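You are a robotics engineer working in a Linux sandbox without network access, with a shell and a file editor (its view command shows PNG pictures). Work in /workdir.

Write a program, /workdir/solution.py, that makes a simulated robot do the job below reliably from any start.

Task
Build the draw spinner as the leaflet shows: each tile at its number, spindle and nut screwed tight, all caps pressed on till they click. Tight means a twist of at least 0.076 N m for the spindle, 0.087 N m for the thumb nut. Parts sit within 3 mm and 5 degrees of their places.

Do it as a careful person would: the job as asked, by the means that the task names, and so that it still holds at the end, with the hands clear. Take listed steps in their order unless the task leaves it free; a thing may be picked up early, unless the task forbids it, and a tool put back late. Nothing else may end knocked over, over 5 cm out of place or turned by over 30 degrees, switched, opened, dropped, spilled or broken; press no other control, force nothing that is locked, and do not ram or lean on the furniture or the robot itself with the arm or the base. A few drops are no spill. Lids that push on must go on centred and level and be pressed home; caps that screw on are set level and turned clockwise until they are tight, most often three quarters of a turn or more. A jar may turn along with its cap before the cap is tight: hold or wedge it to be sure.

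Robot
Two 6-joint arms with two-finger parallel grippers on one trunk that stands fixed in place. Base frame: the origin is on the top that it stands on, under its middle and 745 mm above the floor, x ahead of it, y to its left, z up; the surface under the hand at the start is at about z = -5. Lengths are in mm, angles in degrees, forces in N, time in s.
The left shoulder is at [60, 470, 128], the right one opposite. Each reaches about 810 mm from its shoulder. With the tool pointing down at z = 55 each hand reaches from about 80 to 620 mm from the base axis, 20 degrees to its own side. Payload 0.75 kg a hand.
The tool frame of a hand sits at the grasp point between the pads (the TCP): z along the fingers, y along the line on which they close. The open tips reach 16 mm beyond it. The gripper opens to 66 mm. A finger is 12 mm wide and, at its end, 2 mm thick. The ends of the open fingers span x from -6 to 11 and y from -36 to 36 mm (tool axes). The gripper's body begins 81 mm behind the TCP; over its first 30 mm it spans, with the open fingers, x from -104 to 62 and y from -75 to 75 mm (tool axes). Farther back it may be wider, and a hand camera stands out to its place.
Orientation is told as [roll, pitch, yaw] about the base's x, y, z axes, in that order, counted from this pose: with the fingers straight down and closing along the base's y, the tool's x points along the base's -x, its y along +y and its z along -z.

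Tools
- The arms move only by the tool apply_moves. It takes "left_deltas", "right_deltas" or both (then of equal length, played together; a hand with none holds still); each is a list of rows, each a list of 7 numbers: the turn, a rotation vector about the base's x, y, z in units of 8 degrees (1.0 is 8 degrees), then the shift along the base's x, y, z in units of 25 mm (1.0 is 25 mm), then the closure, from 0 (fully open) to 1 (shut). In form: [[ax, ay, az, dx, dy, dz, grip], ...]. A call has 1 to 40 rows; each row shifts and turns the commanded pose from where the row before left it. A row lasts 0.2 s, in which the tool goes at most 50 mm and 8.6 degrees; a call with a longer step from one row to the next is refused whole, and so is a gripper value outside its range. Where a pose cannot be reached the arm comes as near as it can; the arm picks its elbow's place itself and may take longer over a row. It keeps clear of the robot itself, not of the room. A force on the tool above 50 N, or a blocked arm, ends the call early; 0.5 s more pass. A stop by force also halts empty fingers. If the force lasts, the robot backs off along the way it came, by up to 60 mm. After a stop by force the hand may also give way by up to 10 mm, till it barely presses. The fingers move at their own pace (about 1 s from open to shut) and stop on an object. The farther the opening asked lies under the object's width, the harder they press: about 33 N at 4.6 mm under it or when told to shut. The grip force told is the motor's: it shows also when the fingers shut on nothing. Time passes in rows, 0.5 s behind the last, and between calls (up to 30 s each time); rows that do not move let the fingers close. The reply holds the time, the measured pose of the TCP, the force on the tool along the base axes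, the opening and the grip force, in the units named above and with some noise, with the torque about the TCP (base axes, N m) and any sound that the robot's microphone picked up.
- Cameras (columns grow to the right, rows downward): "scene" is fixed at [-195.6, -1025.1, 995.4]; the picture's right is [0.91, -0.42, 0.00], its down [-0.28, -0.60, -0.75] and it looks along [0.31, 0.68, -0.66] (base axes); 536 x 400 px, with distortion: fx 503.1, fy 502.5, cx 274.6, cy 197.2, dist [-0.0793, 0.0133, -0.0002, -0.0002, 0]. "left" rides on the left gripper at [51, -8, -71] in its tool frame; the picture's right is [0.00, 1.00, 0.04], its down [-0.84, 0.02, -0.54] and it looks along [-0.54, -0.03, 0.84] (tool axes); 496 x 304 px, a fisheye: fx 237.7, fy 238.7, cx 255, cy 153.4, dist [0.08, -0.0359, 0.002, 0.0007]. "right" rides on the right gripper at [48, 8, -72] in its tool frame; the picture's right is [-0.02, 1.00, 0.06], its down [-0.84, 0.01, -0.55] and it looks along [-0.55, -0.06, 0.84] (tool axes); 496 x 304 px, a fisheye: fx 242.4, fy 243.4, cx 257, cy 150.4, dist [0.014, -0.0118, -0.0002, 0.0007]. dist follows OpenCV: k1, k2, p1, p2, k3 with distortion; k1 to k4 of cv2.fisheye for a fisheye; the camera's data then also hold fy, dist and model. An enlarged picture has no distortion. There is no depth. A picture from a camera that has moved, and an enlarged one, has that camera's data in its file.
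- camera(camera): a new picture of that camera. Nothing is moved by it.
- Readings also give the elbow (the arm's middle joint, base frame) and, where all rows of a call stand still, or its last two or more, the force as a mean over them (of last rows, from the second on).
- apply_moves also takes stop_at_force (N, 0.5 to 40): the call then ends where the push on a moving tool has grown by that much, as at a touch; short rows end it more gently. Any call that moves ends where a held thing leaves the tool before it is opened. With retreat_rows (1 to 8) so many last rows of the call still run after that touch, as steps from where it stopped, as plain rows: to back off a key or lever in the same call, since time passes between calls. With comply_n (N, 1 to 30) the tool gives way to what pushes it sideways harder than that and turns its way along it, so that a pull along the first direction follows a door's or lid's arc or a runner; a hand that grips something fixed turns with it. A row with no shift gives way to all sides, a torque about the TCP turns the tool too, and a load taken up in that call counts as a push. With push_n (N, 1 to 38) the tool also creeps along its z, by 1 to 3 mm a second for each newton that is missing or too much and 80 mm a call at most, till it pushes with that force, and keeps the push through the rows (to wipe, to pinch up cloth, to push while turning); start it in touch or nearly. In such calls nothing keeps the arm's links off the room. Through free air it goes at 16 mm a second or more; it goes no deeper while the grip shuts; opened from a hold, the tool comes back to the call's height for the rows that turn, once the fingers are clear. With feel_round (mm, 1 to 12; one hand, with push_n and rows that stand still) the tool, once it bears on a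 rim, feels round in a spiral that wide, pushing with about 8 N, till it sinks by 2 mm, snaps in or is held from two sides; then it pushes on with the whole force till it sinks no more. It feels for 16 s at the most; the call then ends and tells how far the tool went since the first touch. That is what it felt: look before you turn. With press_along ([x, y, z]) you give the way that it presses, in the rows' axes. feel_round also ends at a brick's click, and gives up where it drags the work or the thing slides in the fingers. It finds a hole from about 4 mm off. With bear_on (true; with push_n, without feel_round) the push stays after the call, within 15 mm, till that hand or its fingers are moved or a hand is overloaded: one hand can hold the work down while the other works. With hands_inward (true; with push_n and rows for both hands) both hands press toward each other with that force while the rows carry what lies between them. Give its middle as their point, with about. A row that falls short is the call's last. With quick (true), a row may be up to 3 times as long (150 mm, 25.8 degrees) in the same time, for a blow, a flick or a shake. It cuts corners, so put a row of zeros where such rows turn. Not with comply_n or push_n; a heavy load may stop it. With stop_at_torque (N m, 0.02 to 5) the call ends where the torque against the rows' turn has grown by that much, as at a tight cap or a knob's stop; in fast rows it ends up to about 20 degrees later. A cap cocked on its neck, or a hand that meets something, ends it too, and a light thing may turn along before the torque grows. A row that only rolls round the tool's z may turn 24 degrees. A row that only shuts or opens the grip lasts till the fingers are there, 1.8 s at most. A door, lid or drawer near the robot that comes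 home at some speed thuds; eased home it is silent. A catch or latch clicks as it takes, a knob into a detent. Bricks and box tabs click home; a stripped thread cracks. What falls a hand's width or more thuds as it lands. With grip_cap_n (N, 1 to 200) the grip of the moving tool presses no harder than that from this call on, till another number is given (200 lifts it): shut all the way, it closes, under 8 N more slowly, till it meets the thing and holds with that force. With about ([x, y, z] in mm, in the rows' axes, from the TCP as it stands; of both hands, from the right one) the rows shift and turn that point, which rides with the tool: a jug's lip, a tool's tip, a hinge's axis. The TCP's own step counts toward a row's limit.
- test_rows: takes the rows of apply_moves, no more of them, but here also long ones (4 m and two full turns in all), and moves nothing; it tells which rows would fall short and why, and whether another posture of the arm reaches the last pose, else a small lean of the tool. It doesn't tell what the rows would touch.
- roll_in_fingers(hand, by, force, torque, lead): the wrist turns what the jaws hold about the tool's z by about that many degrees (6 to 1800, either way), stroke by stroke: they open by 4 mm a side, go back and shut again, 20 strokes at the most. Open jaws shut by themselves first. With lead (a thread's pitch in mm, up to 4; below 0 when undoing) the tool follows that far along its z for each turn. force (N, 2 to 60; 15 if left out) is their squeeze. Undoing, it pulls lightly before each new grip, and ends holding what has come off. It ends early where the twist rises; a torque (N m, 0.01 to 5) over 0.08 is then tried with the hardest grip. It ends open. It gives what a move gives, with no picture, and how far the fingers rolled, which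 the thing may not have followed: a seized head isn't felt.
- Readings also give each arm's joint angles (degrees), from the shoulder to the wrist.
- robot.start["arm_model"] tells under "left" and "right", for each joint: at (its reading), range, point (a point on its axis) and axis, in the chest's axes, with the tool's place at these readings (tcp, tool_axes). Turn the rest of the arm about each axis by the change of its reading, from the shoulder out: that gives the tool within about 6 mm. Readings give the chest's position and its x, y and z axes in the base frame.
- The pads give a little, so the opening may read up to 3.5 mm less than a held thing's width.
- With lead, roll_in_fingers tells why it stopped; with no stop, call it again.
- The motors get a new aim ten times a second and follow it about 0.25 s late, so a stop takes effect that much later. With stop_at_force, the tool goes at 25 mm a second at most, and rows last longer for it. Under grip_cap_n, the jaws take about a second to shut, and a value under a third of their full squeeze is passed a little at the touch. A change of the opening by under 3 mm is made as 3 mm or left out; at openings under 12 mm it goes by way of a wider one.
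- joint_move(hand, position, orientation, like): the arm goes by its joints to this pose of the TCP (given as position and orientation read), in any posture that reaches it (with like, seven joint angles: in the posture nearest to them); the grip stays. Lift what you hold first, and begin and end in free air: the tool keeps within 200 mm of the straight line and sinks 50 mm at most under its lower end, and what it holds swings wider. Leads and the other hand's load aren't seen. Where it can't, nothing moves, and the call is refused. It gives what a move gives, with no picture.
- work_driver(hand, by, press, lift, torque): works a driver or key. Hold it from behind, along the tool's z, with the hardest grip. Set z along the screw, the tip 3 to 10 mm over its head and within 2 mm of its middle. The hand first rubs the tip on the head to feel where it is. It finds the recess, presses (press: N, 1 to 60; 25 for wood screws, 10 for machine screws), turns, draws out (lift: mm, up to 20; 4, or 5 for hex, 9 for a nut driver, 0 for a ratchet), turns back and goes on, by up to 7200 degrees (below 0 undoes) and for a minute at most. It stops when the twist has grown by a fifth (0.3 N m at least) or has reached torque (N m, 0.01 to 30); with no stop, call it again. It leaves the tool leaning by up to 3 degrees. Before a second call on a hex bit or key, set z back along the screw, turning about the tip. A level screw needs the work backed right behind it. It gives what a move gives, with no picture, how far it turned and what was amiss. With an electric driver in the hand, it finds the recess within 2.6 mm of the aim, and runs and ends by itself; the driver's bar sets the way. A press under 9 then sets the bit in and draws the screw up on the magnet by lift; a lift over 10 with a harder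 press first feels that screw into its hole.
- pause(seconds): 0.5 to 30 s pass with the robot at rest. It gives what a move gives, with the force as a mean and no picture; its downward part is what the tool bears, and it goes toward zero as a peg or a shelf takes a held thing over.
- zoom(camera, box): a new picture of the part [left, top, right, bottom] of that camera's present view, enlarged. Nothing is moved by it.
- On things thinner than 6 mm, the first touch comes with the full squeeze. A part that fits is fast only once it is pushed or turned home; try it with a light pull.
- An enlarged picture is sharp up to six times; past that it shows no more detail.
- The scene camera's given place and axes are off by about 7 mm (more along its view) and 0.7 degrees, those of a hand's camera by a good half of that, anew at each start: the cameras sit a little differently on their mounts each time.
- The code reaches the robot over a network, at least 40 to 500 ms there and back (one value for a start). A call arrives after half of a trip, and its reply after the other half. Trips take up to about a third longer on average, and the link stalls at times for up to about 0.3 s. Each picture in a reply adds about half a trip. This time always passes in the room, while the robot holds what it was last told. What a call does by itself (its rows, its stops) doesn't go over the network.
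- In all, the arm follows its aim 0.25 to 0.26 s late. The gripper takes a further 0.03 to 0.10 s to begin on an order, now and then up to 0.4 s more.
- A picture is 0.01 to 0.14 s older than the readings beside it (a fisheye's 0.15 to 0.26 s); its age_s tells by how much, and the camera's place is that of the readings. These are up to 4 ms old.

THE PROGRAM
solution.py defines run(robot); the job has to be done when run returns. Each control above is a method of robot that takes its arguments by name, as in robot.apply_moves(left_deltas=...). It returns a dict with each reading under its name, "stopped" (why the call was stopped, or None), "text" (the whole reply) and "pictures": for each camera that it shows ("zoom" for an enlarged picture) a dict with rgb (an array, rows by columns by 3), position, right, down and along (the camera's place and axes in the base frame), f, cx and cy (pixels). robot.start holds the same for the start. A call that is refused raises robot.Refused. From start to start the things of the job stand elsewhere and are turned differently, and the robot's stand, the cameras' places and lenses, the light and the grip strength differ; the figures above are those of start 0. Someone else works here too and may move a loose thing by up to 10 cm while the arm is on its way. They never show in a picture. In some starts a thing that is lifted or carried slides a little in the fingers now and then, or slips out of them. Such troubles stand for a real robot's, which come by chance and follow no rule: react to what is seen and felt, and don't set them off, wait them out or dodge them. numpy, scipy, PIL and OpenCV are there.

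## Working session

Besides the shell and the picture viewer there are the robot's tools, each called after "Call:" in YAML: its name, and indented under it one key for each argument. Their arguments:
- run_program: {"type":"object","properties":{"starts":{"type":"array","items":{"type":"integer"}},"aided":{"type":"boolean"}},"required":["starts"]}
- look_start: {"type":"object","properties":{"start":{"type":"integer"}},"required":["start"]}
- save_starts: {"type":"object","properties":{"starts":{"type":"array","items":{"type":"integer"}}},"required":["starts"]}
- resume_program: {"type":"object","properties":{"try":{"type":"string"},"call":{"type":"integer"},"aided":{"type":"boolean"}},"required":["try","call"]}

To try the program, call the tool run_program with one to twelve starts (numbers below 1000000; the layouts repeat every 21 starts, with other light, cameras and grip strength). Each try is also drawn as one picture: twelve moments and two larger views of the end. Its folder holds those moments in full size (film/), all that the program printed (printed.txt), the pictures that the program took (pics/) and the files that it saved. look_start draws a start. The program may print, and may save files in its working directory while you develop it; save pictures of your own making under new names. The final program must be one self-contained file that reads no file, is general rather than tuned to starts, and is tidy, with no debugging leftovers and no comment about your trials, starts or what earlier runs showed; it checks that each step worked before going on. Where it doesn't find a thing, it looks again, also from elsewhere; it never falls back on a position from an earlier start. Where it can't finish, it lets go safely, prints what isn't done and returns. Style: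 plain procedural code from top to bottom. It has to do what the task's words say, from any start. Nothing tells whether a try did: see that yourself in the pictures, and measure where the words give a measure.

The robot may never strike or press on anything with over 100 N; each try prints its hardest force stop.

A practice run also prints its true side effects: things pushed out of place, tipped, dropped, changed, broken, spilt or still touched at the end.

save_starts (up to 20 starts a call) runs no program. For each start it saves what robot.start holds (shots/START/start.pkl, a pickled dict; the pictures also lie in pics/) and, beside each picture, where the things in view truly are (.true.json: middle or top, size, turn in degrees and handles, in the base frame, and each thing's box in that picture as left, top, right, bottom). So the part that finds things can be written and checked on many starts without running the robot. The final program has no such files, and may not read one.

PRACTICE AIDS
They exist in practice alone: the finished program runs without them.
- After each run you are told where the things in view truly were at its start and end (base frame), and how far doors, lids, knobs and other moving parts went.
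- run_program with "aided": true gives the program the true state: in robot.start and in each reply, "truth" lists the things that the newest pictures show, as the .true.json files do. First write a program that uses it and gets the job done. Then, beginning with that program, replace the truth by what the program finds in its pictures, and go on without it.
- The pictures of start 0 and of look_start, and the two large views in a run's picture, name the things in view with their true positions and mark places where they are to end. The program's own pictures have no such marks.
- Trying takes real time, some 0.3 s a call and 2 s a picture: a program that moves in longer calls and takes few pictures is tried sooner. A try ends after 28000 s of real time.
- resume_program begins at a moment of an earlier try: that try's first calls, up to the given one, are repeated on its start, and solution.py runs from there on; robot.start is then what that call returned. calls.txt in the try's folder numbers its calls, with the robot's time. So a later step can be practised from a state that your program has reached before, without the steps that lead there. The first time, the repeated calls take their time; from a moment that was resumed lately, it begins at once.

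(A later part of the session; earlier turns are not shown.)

```bash
cd /workdir && cmp solution.py dev/final_051.py && echo same && wc -l solution.py && ls | head -50 && cat dev/last.py && ls -d */051* 2>/dev/null | head -20
```

```text
same
1781 solution.py
__pycache__
dev
pics
runs
shots
solution.py
src
start0
# last.py size cols run:idx,idx   (index into the run's zoom pictures)
import glob,cv2,numpy as np,sys,os
s=int(sys.argv[1]); cols=int(sys.argv[2]); ims=[]
for a in sys.argv[3:]:
    run,idx=a.split(':'); fs=sorted(glob.glob(f"/workdir/runs/{run.replace('_','_start')}/pics/*_zoom.png"),key=lambda f:int(os.path.basename(f).split('_')[0]))
    ii=[int(i) for i in idx.split(',')] if '..' not in idx else range(*map(int,idx.split('..')))
    for i in ii:
        im=cv2.resize(cv2.imread(fs[i]),(s,s),interpolation=cv2.INTER_AREA); cv2.putText(im,f'{run[4:]} {i}',(3,14),0,.5,(0,255,255),1); ims.append(im)
while len(ims)%cols: ims.append(0*ims[0])
cv2.imwrite('/workdir/dev/out/a.png',np.vstack([np.hstack(ims[k:k+cols]) for k in range(0,len(ims),cols)]))
runs/051_start800000
runs/051_start800001
runs/051_start800002
runs/051_start800003
runs/051_start800004
runs/051_start800005
runs/051_start800006
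runs/051_start800007
runs/051_start800008
runs/051_start800009
runs/051_start800010
runs/051_start800011
```

Call:
run_program:
  starts: [800012,800013,800014,800015,800016,800017,800018,800019,800020,800021,800022,800023]

```text
start 800012: the program ran to its end; ended at 1872 s after 1140 calls; force stops 0; side effects: none; picture: runs/052_start800012/film.png
truly, at the start (base frame, mm): yellow team tile middle [326.0, 254.0, 6.0], turned -119.0 degrees; green team tile middle [121.0, 210.0, 6.0], turned -65.0 degrees; red team tile middle [475.0, 407.0, 6.0], turned 69.0 degrees; blue team tile middle [342.0, 362.0, 6.0], turned 175.0 degrees; purple team tile middle [445.0, 260.0, 6.0], turned 61.0 degrees; ball bearing middle [362.0, -260.0, 4.0], turned 5.0 degrees; spinner arrow middle [384.0, -380.0, 9.0], turned 55.0 degrees; white spacer middle [97.0, -140.0, 4.0], turned -138.0 degrees; brass stud cap middle [307.0, -314.0, 5.0], turned 163.0 degrees; brass stud cap middle [83.0, -53.0, 5.0], turned -165.0 degrees; brass stud cap middle [115.0, -265.0, 5.0], turned 111.0 degrees; brass stud cap middle [146.0, -317.0, 5.0], turned -47.0 degrees; brass stud cap middle [245.0, -286.0, 5.0], turned 94.0 degrees; spindle middle [371.0, -170.0, 8.0], turned 53.0 degrees; thumb nut middle [180.0, -278.0, 5.0], turned -115.0 degrees; green end cap middle [290.0, -198.0, 7.0], turned -93.0 degrees
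truly, at the end (base frame, mm): yellow team tile middle [291.0, 44.0, 31.0], turned -59.0 degrees; green team tile middle [297.0, 122.0, 31.0], turned -130.0 degrees; red team tile middle [373.0, 139.0, 31.0], turned 157.0 degrees; blue team tile middle [413.0, 72.0, 31.0], turned 85.0 degrees; purple team tile middle [362.0, 14.0, 31.0], turned 13.0 degrees; ball bearing middle [347.0, 79.0, 53.0], turned 35.0 degrees; spinner arrow middle [356.0, 78.0, 68.0], turned -5.0 degrees; white spacer middle [347.0, 79.0, 83.0], turned -32.0 degrees; brass stud cap middle [278.0, 37.0, 45.0], turned -30.0 degrees; brass stud cap middle [287.0, 131.0, 45.0], turned 34.0 degrees; brass stud cap middle [427.0, 71.0, 45.0], turned 46.0 degrees; brass stud cap middle [365.0, 0.0, 45.0], turned 175.0 degrees; brass stud cap middle [378.0, 152.0, 45.0], turned 161.0 degrees; spindle middle [347.0, 78.0, 68.0], turned 144.0 degrees; thumb nut middle [347.0, 78.0, 95.0], turned 106.0 degrees; green end cap middle [347.0, 78.0, 111.0], turned -33.0 degrees
1306 s: the arrow is no longer where it was
The spinner is built.

start 800013: the program ran to its end; ended at 1689 s after 970 calls; force stops 0; side effects: none; picture: runs/052_start800013/film.png
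truly, at the start (base frame, mm): yellow team tile middle [426.0, 387.0, 2.0], turned 10.0 degrees; green team tile middle [293.0, 146.0, 2.0], turned 112.0 degrees; red team tile middle [497.0, 265.0, 2.0], turned -172.0 degrees; blue team tile middle [168.0, 310.0, 2.0], turned 36.0 degrees; purple team tile middle [135.0, 107.0, 2.0], turned -99.0 degrees; ball bearing middle [423.0, -333.0, 0.0], turned -151.0 degrees; spinner arrow middle [518.0, -342.0, 5.0], turned -107.0 degrees; white spacer middle [524.0, -142.0, 0.0], turned -100.0 degrees; brass stud cap middle [363.0, -339.0, 2.0], turned -3.0 degrees; brass stud cap middle [325.0, -235.0, 2.0], turned 158.0 degrees; brass stud cap middle [344.0, -440.0, 2.0], turned -67.0 degrees; brass stud cap middle [476.0, -189.0, 2.0], turned -117.0 degrees; brass stud cap middle [250.0, -389.0, 2.0], turned -46.0 degrees; spindle middle [399.0, -251.0, 5.0], turned -164.0 degrees; thumb nut middle [219.0, -308.0, 1.0], turned 102.0 degrees; green end cap middle [228.0, -259.0, 4.0], turned 111.0 degrees
truly, at the end (base frame, mm): yellow team tile middle [299.0, -65.0, 27.0], turned -86.0 degrees; green team tile middle [341.0, 1.0, 27.0], turned -158.0 degrees; red team tile middle [415.0, -18.0, 27.0], turned 130.0 degrees; blue team tile middle [420.0, -94.0, 27.0], turned 58.0 degrees; purple team tile middle [348.0, -124.0, 27.0], turned -14.0 degrees; ball bearing middle [364.0, -60.0, 49.0], turned -117.0 degrees; spinner arrow middle [372.0, -64.0, 64.0], turned -32.0 degrees; white spacer middle [365.0, -59.0, 79.0], turned -155.0 degrees; brass stud cap middle [426.0, -9.0, 41.0], turned 8.0 degrees; brass stud cap middle [285.0, -65.0, 41.0], turned 176.0 degrees; brass stud cap middle [432.0, -102.0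, 41.0], turned -25.0 degrees; brass stud cap middle [335.0, 14.0, 41.0], turned -35.0 degrees; brass stud cap middle [345.0, -137.0, 41.0], turned -16.0 degrees; spindle middle [365.0, -60.0, 64.0], turned 105.0 degrees; thumb nut middle [365.0, -60.0, 91.0], turned -42.0 degrees; green end cap middle [365.0, -60.0, 108.0], turned 130.0 degrees
The spinner is built.

start 800014: the program ran to its end; ended at 1705 s after 1050 calls; force stops 0; side effects: none; picture: runs/052_start800014/film.png
truly, at the start (base frame, mm): yellow team tile middle [429.0, 261.0, 7.0], turned 43.0 degrees; green team tile middle [154.0, 98.0, 7.0], turned 121.0 degrees; red team tile middle [458.0, 152.0, 7.0], turned -86.0 degrees; blue team tile middle [126.0, 308.0, 7.0], turned 45.0 degrees; purple team tile middle [471.0, -551.0, 7.0], turned -36.0 degrees; ball bearing middle [188.0, -524.0, 5.0], turned -55.0 degrees; spinner arrow middle [345.0, 133.0, 10.0], turned -103.0 degrees; white spacer middle [280.0, -372.0, 5.0], turned 112.0 degrees; brass stud cap middle [217.0, -318.0, 6.0], turned 91.0 degrees; brass stud cap middle [289.0, -296.0, 6.0], turned -71.0 degrees; brass stud cap middle [552.0, -348.0, 6.0], turned -67.0 degrees; brass stud cap middle [240.0, -396.0, 6.0], turned 82.0 degrees; brass stud cap middle [487.0, -245.0, 6.0], turned 6.0 degrees; spindle middle [407.0, -266.0, 9.0], turned -165.0 degrees; thumb nut middle [328.0, -360.0, 6.0], turned -96.0 degrees; green end cap middle [181.0, -369.0, 8.0], turned -50.0 degrees
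truly, at the end (base frame, mm): yellow team tile middle [282.0, -174.0, 32.0], turned -47.0 degrees; green team tile middle [273.0, -96.0, 32.0], turned -119.0 degrees; red team tile middle [344.0, -63.0, 32.0], turned 169.0 degrees; blue team tile middle [397.0, -120.0, 32.0], turned 97.0 degrees; purple team tile middle [359.0, -189.0, 32.0], turned 25.0 degrees; ball bearing middle [331.0, -129.0, 54.0], turned 108.0 degrees; spinner arrow middle [340.0, -128.0, 69.0], turned 7.0 degrees; white spacer middle [331.0, -128.0, 84.0], turned 156.0 degrees; brass stud cap middle [346.0, -50.0, 46.0], turned 95.0 degrees; brass stud cap middle [272.0, -183.0, 46.0], turned -58.0 degrees; brass stud cap middle [410.0, -119.0, 46.0], turned 135.0 degrees; brass stud cap middle [365.0, -201.0, 46.0], turned 62.0 degrees; brass stud cap middle [261.0, -90.0, 46.0], turned -22.0 degrees; spindle middle [331.0, -129.0, 69.0], turned -180.0 degrees; thumb nut middle [331.0, -129.0, 96.0], turned 103.0 degrees; green end cap middle [331.0, -129.0, 112.0], turned -67.0 degrees
197 s: the tile is no longer where it was
The spinner is built.

start 800015: the program ran to its end; ended at 1602 s after 965 calls; force stops 0; side effects: none; picture: runs/052_start800015/film.png
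truly, at the start (base frame, mm): yellow team tile middle [376.0, 359.0, 1.0], turned 163.0 degrees; green team tile middle [142.0, 308.0, 1.0], turned -179.0 degrees; red team tile middle [466.0, 163.0, 1.0], turned -122.0 degrees; blue team tile middle [560.0, -367.0, 1.0], turned -120.0 degrees; purple team tile middle [349.0, 214.0, 1.0], turned -81.0 degrees; ball bearing middle [247.0, -323.0, -1.0], turned -89.0 degrees; spinner arrow middle [235.0, 183.0, 4.0], turned -98.0 degrees; white spacer middle [140.0, -273.0, -1.0], turned -94.0 degrees; brass stud cap middle [313.0, -234.0, 0.0], turned 123.0 degrees; brass stud cap middle [362.0, -477.0, 0.0], turned -88.0 degrees; brass stud cap middle [291.0, -269.0, 0.0], turned -170.0 degrees; brass stud cap middle [287.0, -405.0, 0.0], turned -65.0 degrees; brass stud cap middle [466.0, -57.0, 0.0], turned 171.0 degrees; spindle middle [378.0, -260.0, 3.0], turned -37.0 degrees; thumb nut middle [394.0, -373.0, 0.0], turned -73.0 degrees; green end cap middle [306.0, -346.0, 2.0], turned 155.0 degrees
truly, at the end (base frame, mm): yellow team tile middle [257.0, -56.0, 26.0], turned -91.0 degrees; green team tile middle [303.0, 7.0, 26.0], turned -163.0 degrees; red team tile middle [377.0, -18.0, 26.0], turned 125.0 degrees; blue team tile middle [376.0, -96.0, 26.0], turned 53.0 degrees; purple team tile middle [302.0, -119.0, 26.0], turned -19.0 degrees; ball bearing middle [324.0, -56.0, 48.0], turned -43.0 degrees; spinner arrow middle [330.0, -62.0, 63.0], turned -37.0 degrees; white spacer middle [324.0, -56.0, 78.0], turned -34.0 degrees; brass stud cap middle [389.0, -10.0, 40.0], turned 157.0 degrees; brass stud cap middle [243.0, -55.0, 40.0], turned -12.0 degrees; brass stud cap middle [300.0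, 20.0, 40.0], turned -15.0 degrees; brass stud cap middle [387.0, -104.0, 40.0], turned -26.0 degrees; brass stud cap middle [297.0, -132.0, 40.0], turned -120.0 degrees; spindle middle [323.0, -56.0, 63.0], turned 138.0 degrees; thumb nut middle [323.0, -56.0, 90.0], turned 133.0 degrees; green end cap middle [323.0, -56.0, 106.0], turned -175.0 degrees
The spinner is built.

start 800016: the program ran to its end; ended at 1793 s after 1077 calls; force stops 0; side effects: none; picture: runs/052_start800016/film.png
truly, at the start (base frame, mm): yellow team tile middle [147.0, 90.0, 2.0], turned 39.0 degrees; green team tile middle [396.0, 376.0, 2.0], turned -73.0 degrees; red team tile middle [175.0, 331.0, 2.0], turned 67.0 degrees; blue team tile middle [498.0, 120.0, 2.0], turned 101.0 degrees; purple team tile middle [380.0, -400.0, 2.0], turned 46.0 degrees; ball bearing middle [245.0, -357.0, 0.0], turned 1.0 degrees; spinner arrow middle [327.0, 145.0, 5.0], turned -46.0 degrees; white spacer middle [115.0, -235.0, 0.0], turned -53.0 degrees; brass stud cap middle [110.0, -132.0, 2.0], turned -93.0 degrees; brass stud cap middle [202.0, -231.0, 2.0], turned -72.0 degrees; brass stud cap middle [171.0, -223.0, 2.0], turned 29.0 degrees; brass stud cap middle [60.0, -315.0, 2.0], turned -143.0 degrees; brass stud cap middle [362.0, -521.0, 2.0], turned -67.0 degrees; spindle middle [418.0, -234.0, 39.0], turned -88.0 degrees; thumb nut middle [360.0, -258.0, 1.0], turned -113.0 degrees; green end cap middle [196.0, -460.0, 4.0], turned 166.0 degrees
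truly, at the end (base frame, mm): yellow team tile middle [275.0, -95.0, 27.0], turned -88.0 degrees; green team tile middle [318.0, -31.0, 27.0], turned -160.0 degrees; red team tile middle [392.0, -53.0, 27.0], turned 128.0 degrees; blue team tile middle [395.0, -130.0, 27.0], turned 56.0 degrees; purple team tile middle [322.0, -157.0, 27.0], turned -16.0 degrees; ball bearing middle [341.0, -93.0, 49.0], turned -116.0 degrees; spinner arrow middle [348.0, -99.0, 64.0], turned -34.0 degrees; white spacer middle [341.0, -93.0, 79.0], turned -66.0 degrees; brass stud cap middle [313.0, -18.0, 41.0], turned -90.0 degrees; brass stud cap middle [404.0, -44.0, 41.0], turned 102.0 degrees; brass stud cap middle [407.0, -138.0, 41.0], turned 41.0 degrees; brass stud cap middle [318.0, -170.0, 41.0], turned -40.0 degrees; brass stud cap middle [260.0, -96.0, 41.0], turned -5.0 degrees; spindle middle [340.0, -94.0, 64.0], turned 38.0 degrees; thumb nut middle [340.0, -94.0, 92.0], turned 73.0 degrees; green end cap middle [340.0, -94.0, 108.0], turned -12.0 degrees
1428 s: the thumb nut is no longer where it was
1456 s: the right arm was stopped: stopped in row 5 (right hand): the held thing left the tool; the commanded pose is now the measured one
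1488 s: the right arm was stopped: stopped in row 5 (right hand): the held thing left the tool; the commanded pose is now the measured one
The spinner is built.

start 800017: the program ran to its end; ended at 1882 s after 1055 calls; force stops 0; side effects: none; picture: runs/052_start800017/film.png
truly, at the start (base frame, mm): yellow team tile middle [342.0, 265.0, -2.0], turned 100.0 degrees; green team tile middle [245.0, 246.0, -2.0], turned -180.0 degrees; red team tile middle [495.0, -266.0, -2.0], turned 66.0 degrees; blue team tile middle [416.0, 294.0, -2.0], turned -65.0 degrees; purple team tile middle [249.0, 417.0, -2.0], turned 43.0 degrees; ball bearing middle [302.0, -277.0, -4.0], turned 18.0 degrees; spinner arrow middle [416.0, 473.0, 1.0], turned 135.0 degrees; white spacer middle [208.0, -197.0, -4.0], turned -20.0 degrees; brass stud cap middle [147.0, 57.0, -2.0], turned 8.0 degrees; brass stud cap middle [296.0, -335.0, -2.0], turned 117.0 degrees; brass stud cap middle [262.0, -129.0, -2.0], turned -142.0 degrees; brass stud cap middle [283.0, -234.0, -2.0], turned -63.0 degrees; brass stud cap middle [392.0, -215.0, -2.0], turned 69.0 degrees; spindle middle [394.0, -102.0, 1.0], turned -59.0 degrees; thumb nut middle [70.0, -198.0, -3.0], turned 179.0 degrees; green end cap middle [105.0, -329.0, 0.0], turned -24.0 degrees
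truly, at the end (base frame, mm): yellow team tile middle [244.0, 69.0, 23.0], turned -90.0 degrees; green team tile middle [289.0, 133.0, 23.0], turned -161.0 degrees; red team tile middle [362.0, 110.0, 23.0], turned 127.0 degrees; blue team tile middle [364.0, 32.0, 23.0], turned 55.0 degrees; purple team tile middle [291.0, 7.0, 23.0], turned -17.0 degrees; ball bearing middle [310.0, 70.0, 45.0], turned 105.0 degrees; spinner arrow middle [317.0, 65.0, 60.0], turned -35.0 degrees; white spacer middle [309.0, 70.0, 75.0], turned -108.0 degrees; brass stud cap middle [230.0, 69.0, 37.0], turned 6.0 degrees; brass stud cap middle [286.0, -6.0, 37.0], turned 159.0 degrees; brass stud cap middle [284.0, 146.0, 37.0], turned -110.0 degrees; brass stud cap middle [375.0, 24.0, 37.0], turned -40.0 degrees; brass stud cap middle [374.0, 118.0, 37.0], turned 120.0 degrees; spindle middle [310.0, 70.0, 60.0], turned 105.0 degrees; thumb nut middle [310.0, 70.0, 88.0], turned -20.0 degrees; green end cap middle [310.0, 70.0, 104.0], turned 127.0 degrees
The spinner is built.

start 800018: the program ran to its end; ended at 1615 s after 983 calls; force stops 0; side effects: none; picture: runs/052_start800018/film.png
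truly, at the start (base frame, mm): yellow team tile middle [137.0, 267.0, 2.0], turned -150.0 degrees; green team tile middle [437.0, 288.0, 2.0], turned 158.0 degrees; red team tile middle [-14.0, 256.0, 2.0], turned 34.0 degrees; blue team tile middle [264.0, 383.0, 2.0], turned -82.0 degrees; purple team tile middle [324.0, 221.0, 2.0], turned -98.0 degrees; ball bearing middle [145.0, -231.0, 0.0], turned 97.0 degrees; spinner arrow middle [283.0, -492.0, 5.0], turned -32.0 degrees; white spacer middle [419.0, -87.0, 0.0], turned 63.0 degrees; brass stud cap middle [233.0, -398.0, 2.0], turned 152.0 degrees; brass stud cap middle [184.0, -185.0, 2.0], turned -69.0 degrees; brass stud cap middle [400.0, 156.0, 2.0], turned -92.0 degrees; brass stud cap middle [324.0, -306.0, 2.0], turned -112.0 degrees; brass stud cap middle [173.0, -291.0, 2.0], turned 76.0 degrees; spindle middle [362.0, -251.0, 5.0], turned -145.0 degrees; thumb nut middle [109.0, -106.0, 1.0], turned 165.0 degrees; green end cap middle [254.0, -293.0, 4.0], turned 93.0 degrees
truly, at the end (base frame, mm): yellow team tile middle [214.0, 60.0, 27.0], turned -142.0 degrees; green team tile middle [291.0, 63.0, 27.0], turned 146.0 degrees; red team tile middle [318.0, -9.0, 27.0], turned 74.0 degrees; blue team tile middle [257.0, -58.0, 27.0], turned 2.0 degrees; purple team tile middle [192.0, -14.0, 27.0], turned -70.0 degrees; ball bearing middle [254.0, 8.0, 50.0], turned 154.0 degrees; spinner arrow middle [254.0, -1.0, 65.0], turned -88.0 degrees; white spacer middle [254.0, 9.0, 80.0], turned -20.0 degrees; brass stud cap middle [179.0, -19.0, 42.0], turned 157.0 degrees; brass stud cap middle [205.0, 71.0, 42.0], turned -61.0 degrees; brass stud cap middle [299.0, 74.0, 42.0], turned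 99.0 degrees; brass stud cap middle [331.0, -14.0, 42.0], turned -10.0 degrees; brass stud cap middle [257.0, -72.0, 42.0], turned 81.0 degrees; spindle middle [254.0, 8.0, 65.0], turned 134.0 degrees; thumb nut middle [254.0, 8.0, 92.0], turned -25.0 degrees; green end cap middle [254.0, 8.0, 108.0], turned 162.0 degrees
1131 s: the bearing is no longer where it was
The spinner is built.

start 800019: the program ran to its end; ended at 1909 s after 1151 calls; force stops 0; side effects: none; picture: runs/052_start800019/film.png
truly, at the start (base frame, mm): yellow team tile middle [256.0, 333.0, 1.0], turned -147.0 degrees; green team tile middle [386.0, 224.0, 1.0], turned 81.0 degrees; red team tile middle [513.0, 398.0, 1.0], turned 35.0 degrees; blue team tile middle [263.0, 437.0, 1.0], turned -48.0 degrees; purple team tile middle [493.0, 261.0, 1.0], turned 59.0 degrees; ball bearing middle [404.0, -249.0, -1.0], turned -15.0 degrees; spinner arrow middle [108.0, -283.0, 4.0], turned -166.0 degrees; white spacer middle [466.0, -171.0, -1.0], turned 174.0 degrees; brass stud cap middle [296.0, -129.0, 0.0], turned 170.0 degrees; brass stud cap middle [373.0, -196.0, 0.0], turned -94.0 degrees; brass stud cap middle [134.0, -133.0, 0.0], turned -26.0 degrees; brass stud cap middle [302.0, -311.0, 0.0], turned 161.0 degrees; brass stud cap middle [290.0, -196.0, 0.0], turned -52.0 degrees; spindle middle [418.0, -186.0, 38.0], turned -87.0 degrees; thumb nut middle [252.0, -259.0, 0.0], turned 64.0 degrees; green end cap middle [148.0, -335.0, 2.0], turned -157.0 degrees
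truly, at the end (base frame, mm): yellow team tile middle [286.0, 36.0, 26.0], turned -100.0 degrees; green team tile middle [341.0, 90.0, 26.0], turned -172.0 degrees; red team tile middle [409.0, 53.0, 26.0], turned 115.0 degrees; blue team tile middle [395.0, -24.0, 26.0], turned 44.0 degrees; purple team tile middle [319.0, -33.0, 26.0], turned -28.0 degrees; ball bearing middle [350.0, 24.0, 48.0], turned 29.0 degrees; spinner arrow middle [356.0, 18.0, 63.0], turned -47.0 degrees; white spacer middle [350.0, 25.0, 78.0], turned -134.0 degrees; brass stud cap middle [312.0, -46.0, 40.0], turned 172.0 degrees; brass stud cap middle [340.0, 103.0, 40.0], turned -14.0 degrees; brass stud cap middle [271.0, 38.0, 40.0], turned 99.0 degrees; brass stud cap middle [405.0, -34.0, 40.0], turned -36.0 degrees; brass stud cap middle [422.0, 59.0, 40.0], turned -160.0 degrees; spindle middle [350.0, 24.0, 63.0], turned 133.0 degrees; thumb nut middle [350.0, 24.0, 90.0], turned -78.0 degrees; green end cap middle [350.0, 24.0, 106.0], turned -12.0 degrees
549 s: the stud cap is no longer where it was
1024 s: the right arm was stopped: stopped in row 6 (right hand): the held thing left the tool; the commanded pose is now the measured one
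The spinner is built.

start 800020: the program ran to its end; ended at 1786 s after 1052 calls; force stops 0; side effects: none; picture: runs/052_start800020/film.png
truly, at the start (base frame, mm): yellow team tile middle [474.0, 320.0, 4.0], turned 24.0 degrees; green team tile middle [541.0, -343.0, 4.0], turned 57.0 degrees; red team tile middle [273.0, 256.0, 4.0], turned -110.0 degrees; blue team tile middle [454.0, 220.0, 4.0], turned -79.0 degrees; purple team tile middle [120.0, 126.0, 4.0], turned 122.0 degrees; ball bearing middle [256.0, -339.0, 2.0], turned -25.0 degrees; spinner arrow middle [233.0, 396.0, 7.0], turned 42.0 degrees; white spacer middle [240.0, -137.0, 2.0], turned 14.0 degrees; brass stud cap middle [113.0, -201.0, 4.0], turned 3.0 degrees; brass stud cap middle [320.0, -463.0, 4.0], turned 148.0 degrees; brass stud cap middle [143.0, -223.0, 4.0], turned -75.0 degrees; brass stud cap middle [505.0, -116.0, 4.0], turned 83.0 degrees; brass stud cap middle [308.0, -326.0, 4.0], turned -132.0 degrees; spindle middle [486.0, -154.0, 41.0], turned -72.0 degrees; thumb nut middle [194.0, -340.0, 3.0], turned -68.0 degrees; green end cap middle [345.0, -385.0, 5.0], turned 139.0 degrees
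truly, at the end (base frame, mm): yellow team tile middle [275.0, 19.0, 29.0], turned -77.0 degrees; green team tile middle [304.0, 91.0, 29.0], turned -149.0 degrees; red team tile middle [382.0, 84.0, 29.0], turned 139.0 degrees; blue team tile middle [399.0, 8.0, 29.0], turned 67.0 degrees; purple team tile middle [332.0, -32.0, 29.0], turned -5.0 degrees; ball bearing middle [338.0, 34.0, 51.0], turned 125.0 degrees; spinner arrow middle [347.0, 30.0, 66.0], turned -23.0 degrees; white spacer middle [339.0, 34.0, 81.0], turned 15.0 degrees; brass stud cap middle [297.0, 102.0, 43.0], turned -11.0 degrees; brass stud cap middle [412.0, 2.0, 43.0], turned -24.0 degrees; brass stud cap middle [391.0, 94.0, 43.0], turned -40.0 degrees; brass stud cap middle [331.0, -46.0, 43.0], turned -102.0 degrees; brass stud cap middle [260.0, 16.0, 43.0], turned -102.0 degrees; spindle middle [338.0, 34.0, 66.0], turned 106.0 degrees; thumb nut middle [338.0, 34.0, 93.0], turned 155.0 degrees; green end cap middle [338.0, 34.0, 110.0], turned -71.0 degrees
The spinner is built.

start 800021: the program ran to its end; ended at 2237 s after 1077 calls; force stops 0; side effects: none; picture: runs/052_start800021/film.png
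truly, at the start (base frame, mm): yellow team tile middle [365.0, 372.0, -2.0], turned 9.0 degrees; green team tile middle [356.0, 225.0, -2.0], turned 76.0 degrees; red team tile middle [471.0, 240.0, -2.0], turned 99.0 degrees; blue team tile middle [166.0, 298.0, -2.0], turned -37.0 degrees; purple team tile middle [531.0, 331.0, -2.0], turned -16.0 degrees; ball bearing middle [153.0, -195.0, -4.0], turned 166.0 degrees; spinner arrow middle [573.0, -318.0, 1.0], turned -35.0 degrees; white spacer middle [247.0, -412.0, -4.0], turned -19.0 degrees; brass stud cap middle [254.0, -141.0, -2.0], turned 23.0 degrees; brass stud cap middle [199.0, -147.0, -2.0], turned 117.0 degrees; brass stud cap middle [198.0, -261.0, -2.0], turned -72.0 degrees; brass stud cap middle [114.0, -263.0, -2.0], turned 27.0 degrees; brass stud cap middle [338.0, -244.0, -2.0], turned -3.0 degrees; spindle middle [387.0, -170.0, 1.0], turned 134.0 degrees; thumb nut middle [405.0, -282.0, -3.0], turned -165.0 degrees; green end cap middle [257.0, -332.0, -1.0], turned 161.0 degrees
truly, at the end (base frame, mm): yellow team tile middle [295.0, 46.0, 23.0], turned -124.0 degrees; green team tile middle [367.0, 72.0, 23.0], turned 163.0 degrees; red team tile middle [414.0, 10.0, 23.0], turned 91.0 degrees; blue team tile middle [370.0, -54.0, 23.0], turned 19.0 degrees; purple team tile middle [296.0, -32.0, 23.0], turned -53.0 degrees; ball bearing middle [348.0, 9.0, 45.0], turned -139.0 degrees; spinner arrow middle [353.0, 1.0, 60.0], turned -67.0 degrees; brass stud cap middle [372.0, 85.0, 37.0], turned 68.0 degrees; brass stud cap middle [283.0, 54.0, 37.0], turned 113.0 degrees; brass stud cap middle [375.0, -67.0, 37.0], turned -67.0 degrees; brass stud cap middle [285.0, -40.0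, 37.0], turned 19.0 degrees; brass stud cap middle [429.0, 10.0, 37.0], turned 44.0 degrees; spindle middle [349.0, 9.0, 60.0], turned 39.0 degrees; thumb nut middle [349.0, 9.0, 87.0], turned 98.0 degrees; green end cap middle [349.0, 9.0, 104.0], turned -23.0 degrees
The spinner is built.

start 800022: the program ran to its end; ended at 1764 s after 954 calls; force stops 0; side effects: none; picture: runs/052_start800022/film.png
truly, at the start (base frame, mm): yellow team tile middle [293.0, 352.0, 4.0], turned 78.0 degrees; green team tile middle [350.0, -373.0, 4.0], turned 110.0 degrees; red team tile middle [89.0, 175.0, 4.0], turned -152.0 degrees; blue team tile middle [83.0, 290.0, 4.0], turned -177.0 degrees; purple team tile middle [232.0, 199.0, 4.0], turned -95.0 degrees; ball bearing middle [201.0, -435.0, 2.0], turned 46.0 degrees; spinner arrow middle [320.0, 202.0, 7.0], turned -113.0 degrees; white spacer middle [125.0, -269.0, 2.0], turned 139.0 degrees; brass stud cap middle [185.0, -222.0, 4.0], turned -102.0 degrees; brass stud cap middle [289.0, -316.0, 4.0], turned -8.0 degrees; brass stud cap middle [32.0, -321.0, 4.0], turned 68.0 degrees; brass stud cap middle [153.0, -359.0, 4.0], turned 5.0 degrees; brass stud cap middle [365.0, -244.0, 4.0], turned -145.0 degrees; spindle middle [291.0, -193.0, 7.0], turned 32.0 degrees; thumb nut middle [147.0, -318.0, 3.0], turned -24.0 degrees; leaflet middle [537.0, 46.0, 130.0], turned -81.0 degrees
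truly, at the end (base frame, mm): yellow team tile middle [168.0, -40.0, 29.0], turned -73.0 degrees; green team tile middle [193.0, 33.0, 29.0], turned -146.0 degrees; red team tile middle [271.0, 31.0, 29.0], turned 142.0 degrees; blue team tile middle [293.0, -44.0, 29.0], turned 70.0 degrees; purple team tile middle [229.0, -88.0, 29.0], turned -2.0 degrees; ball bearing middle [232.0, -21.0, 51.0], turned 21.0 degrees; spinner arrow middle [239.0, -24.0, 66.0], turned -20.0 degrees; white spacer middle [231.0, -21.0, 81.0], turned -158.0 degrees; brass stud cap middle [186.0, 45.0, 43.0], turned -82.0 degrees; brass stud cap middle [280.0, 42.0, 43.0], turned -95.0 degrees; brass stud cap middle [307.0, -48.0, 43.0], turned -115.0 degrees; brass stud cap middle [229.0, -101.0, 43.0], turned -42.0 degrees; brass stud cap middle [155.0, -44.0, 43.0], turned -98.0 degrees; spindle middle [231.0, -21.0, 66.0], turned 132.0 degrees; thumb nut middle [231.0, -21.0, 93.0], turned -126.0 degrees; green end cap middle [231.0, -21.0, 110.0], turned -135.0 degrees
The spinner is built.

start 800023: the program ran to its end; ended at 1830 s after 1062 calls; force stops 0; side effects: none; picture: runs/052_start800023/film.png
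truly, at the start (base frame, mm): yellow team tile middle [234.0, 483.0, 6.0], turned -89.0 degrees; green team tile middle [443.0, 210.0, 6.0], turned -107.0 degrees; red team tile middle [350.0, 362.0, 6.0], turned -122.0 degrees; blue team tile middle [367.0, 223.0, 6.0], turned -106.0 degrees; purple team tile middle [253.0, 258.0, 6.0], turned 100.0 degrees; ball bearing middle [477.0, 100.0, 4.0], turned -42.0 degrees; spinner arrow middle [470.0, -290.0, 9.0], turned -97.0 degrees; white spacer middle [195.0, -305.0, 4.0], turned 83.0 degrees; brass stud cap middle [150.0, -60.0, 6.0], turned 89.0 degrees; brass stud cap middle [84.0, -46.0, 6.0], turned 86.0 degrees; brass stud cap middle [83.0, -154.0, 6.0], turned 53.0 degrees; brass stud cap middle [160.0, -225.0, 6.0], turned 93.0 degrees; brass stud cap middle [236.0, -208.0, 6.0], turned -66.0 degrees; spindle middle [293.0, -204.0, 9.0], turned 61.0 degrees; thumb nut middle [325.0, -288.0, 5.0], turned -146.0 degrees; green end cap middle [334.0, -379.0, 7.0], turned 155.0 degrees
truly, at the end (base frame, mm): yellow team tile middle [284.0, 22.0, 31.0], turned -113.0 degrees; green team tile middle [350.0, 62.0, 31.0], turned 175.0 degrees; red team tile middle [408.0, 11.0, 31.0], turned 103.0 degrees; blue team tile middle [378.0, -60.0, 31.0], turned 31.0 degrees; purple team tile middle [301.0, -54.0, 31.0], turned -41.0 degrees; ball bearing middle [345.0, -4.0, 53.0], turned -5.0 degrees; spinner arrow middle [349.0, -11.0, 68.0], turned -59.0 degrees; brass stud cap middle [271.0, 27.0, 45.0], turned 113.0 degrees; brass stud cap middle [292.0, -64.0, 45.0], turned -75.0 degrees; brass stud cap middle [351.0, 76.0, 45.0], turned 18.0 degrees; brass stud cap middle [386.0, -72.0, 45.0], turned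 78.0 degrees; brass stud cap middle [422.0, 14.0, 45.0], turned -39.0 degrees; spindle middle [344.0, -4.0, 68.0], turned 30.0 degrees; thumb nut middle [344.0, -4.0, 95.0], turned 41.0 degrees; green end cap middle [344.0, -4.0, 112.0], turned -107.0 degrees
The spinner is built.
```

```bash
cd /workdir && cmp solution.py dev/final_051.py && echo same; for r in 051_start800001 052_start800021 052_start800023 052_start800016 052_start800019; do echo == $r; ls runs/$r; ls runs/$r/film; cat runs/$r/printed.txt; ls runs/$r/pics/*_zoom.png | wc -l; done; python3 dev/last.py 300 6 051_800001:-18..0 && cp dev/out/a.png dev/out/a1.png && python3 dev/last.py 300 6 052_800021:-18..0 && cp dev/out/a.png dev/out/a2.png && python3 dev/last.py 300 6 052_800023:-18..0 && cp dev/out/a.png dev/out/a3.png
```

```text
same
== 051_start800001
calls.txt
film
film.png
pics
printed.txt
solution.py
00_0s.png
01_50s.png
02_96s.png
03_186s.png
04_262s.png
05_406s.png
06_564s.png
07_824s.png
08_965s.png
09_1194s.png
10_1395s.png
11_1685s.png
The spinner is built.
140
== 052_start800021
calls.txt
film
film.png
pics
printed.txt
solution.py
00_0s.png
01_50s.png
02_107s.png
03_226s.png
04_351s.png
05_536s.png
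06_775s.png
07_956s.png
08_1177s.png
09_1545s.png
10_1901s.png
11_2237s.png
The spinner is built.
149
== 052_start800023
calls.txt
film
film.png
pics
printed.txt
solution.py
00_0s.png
01_56s.png
02_100s.png
03_192s.png
04_295s.png
05_455s.png
06_624s.png
07_855s.png
08_1061s.png
09_1320s.png
10_1543s.png
11_1830s.png
The spinner is built.
149
== 052_start800016
calls.txt
film
film.png
pics
printed.txt
solution.py
00_0s.png
01_47s.png
02_93s.png
03_189s.png
04_301s.png
05_416s.png
06_633s.png
07_824s.png
08_1018s.png
09_1269s.png
10_1483s.png
11_1793s.png
1428 s: the thumb nut is no longer where it was
1456 s: the right arm was stopped: stopped in row 5 (right hand): the held thing left the tool; the commanded pose is now the measured one
1488 s: the right arm was stopped: stopped in row 5 (right hand): the held thing left the tool; the commanded pose is now the measured one
The spinner is built.
154
== 052_start800019
calls.txt
film
film.png
pics
printed.txt
solution.py
00_0s.png
01_53s.png
02_98s.png
03_194s.png
04_301s.png
05_463s.png
06_638s.png
07_870s.png
08_1073s.png
09_1325s.png
10_1553s.png
11_1909s.png
549 s: the stud cap is no longer where it was
1024 s: the right arm was stopped: stopped in row 6 (right hand): the held thing left the tool; the commanded pose is now the measured one
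The spinner is built.
174
```

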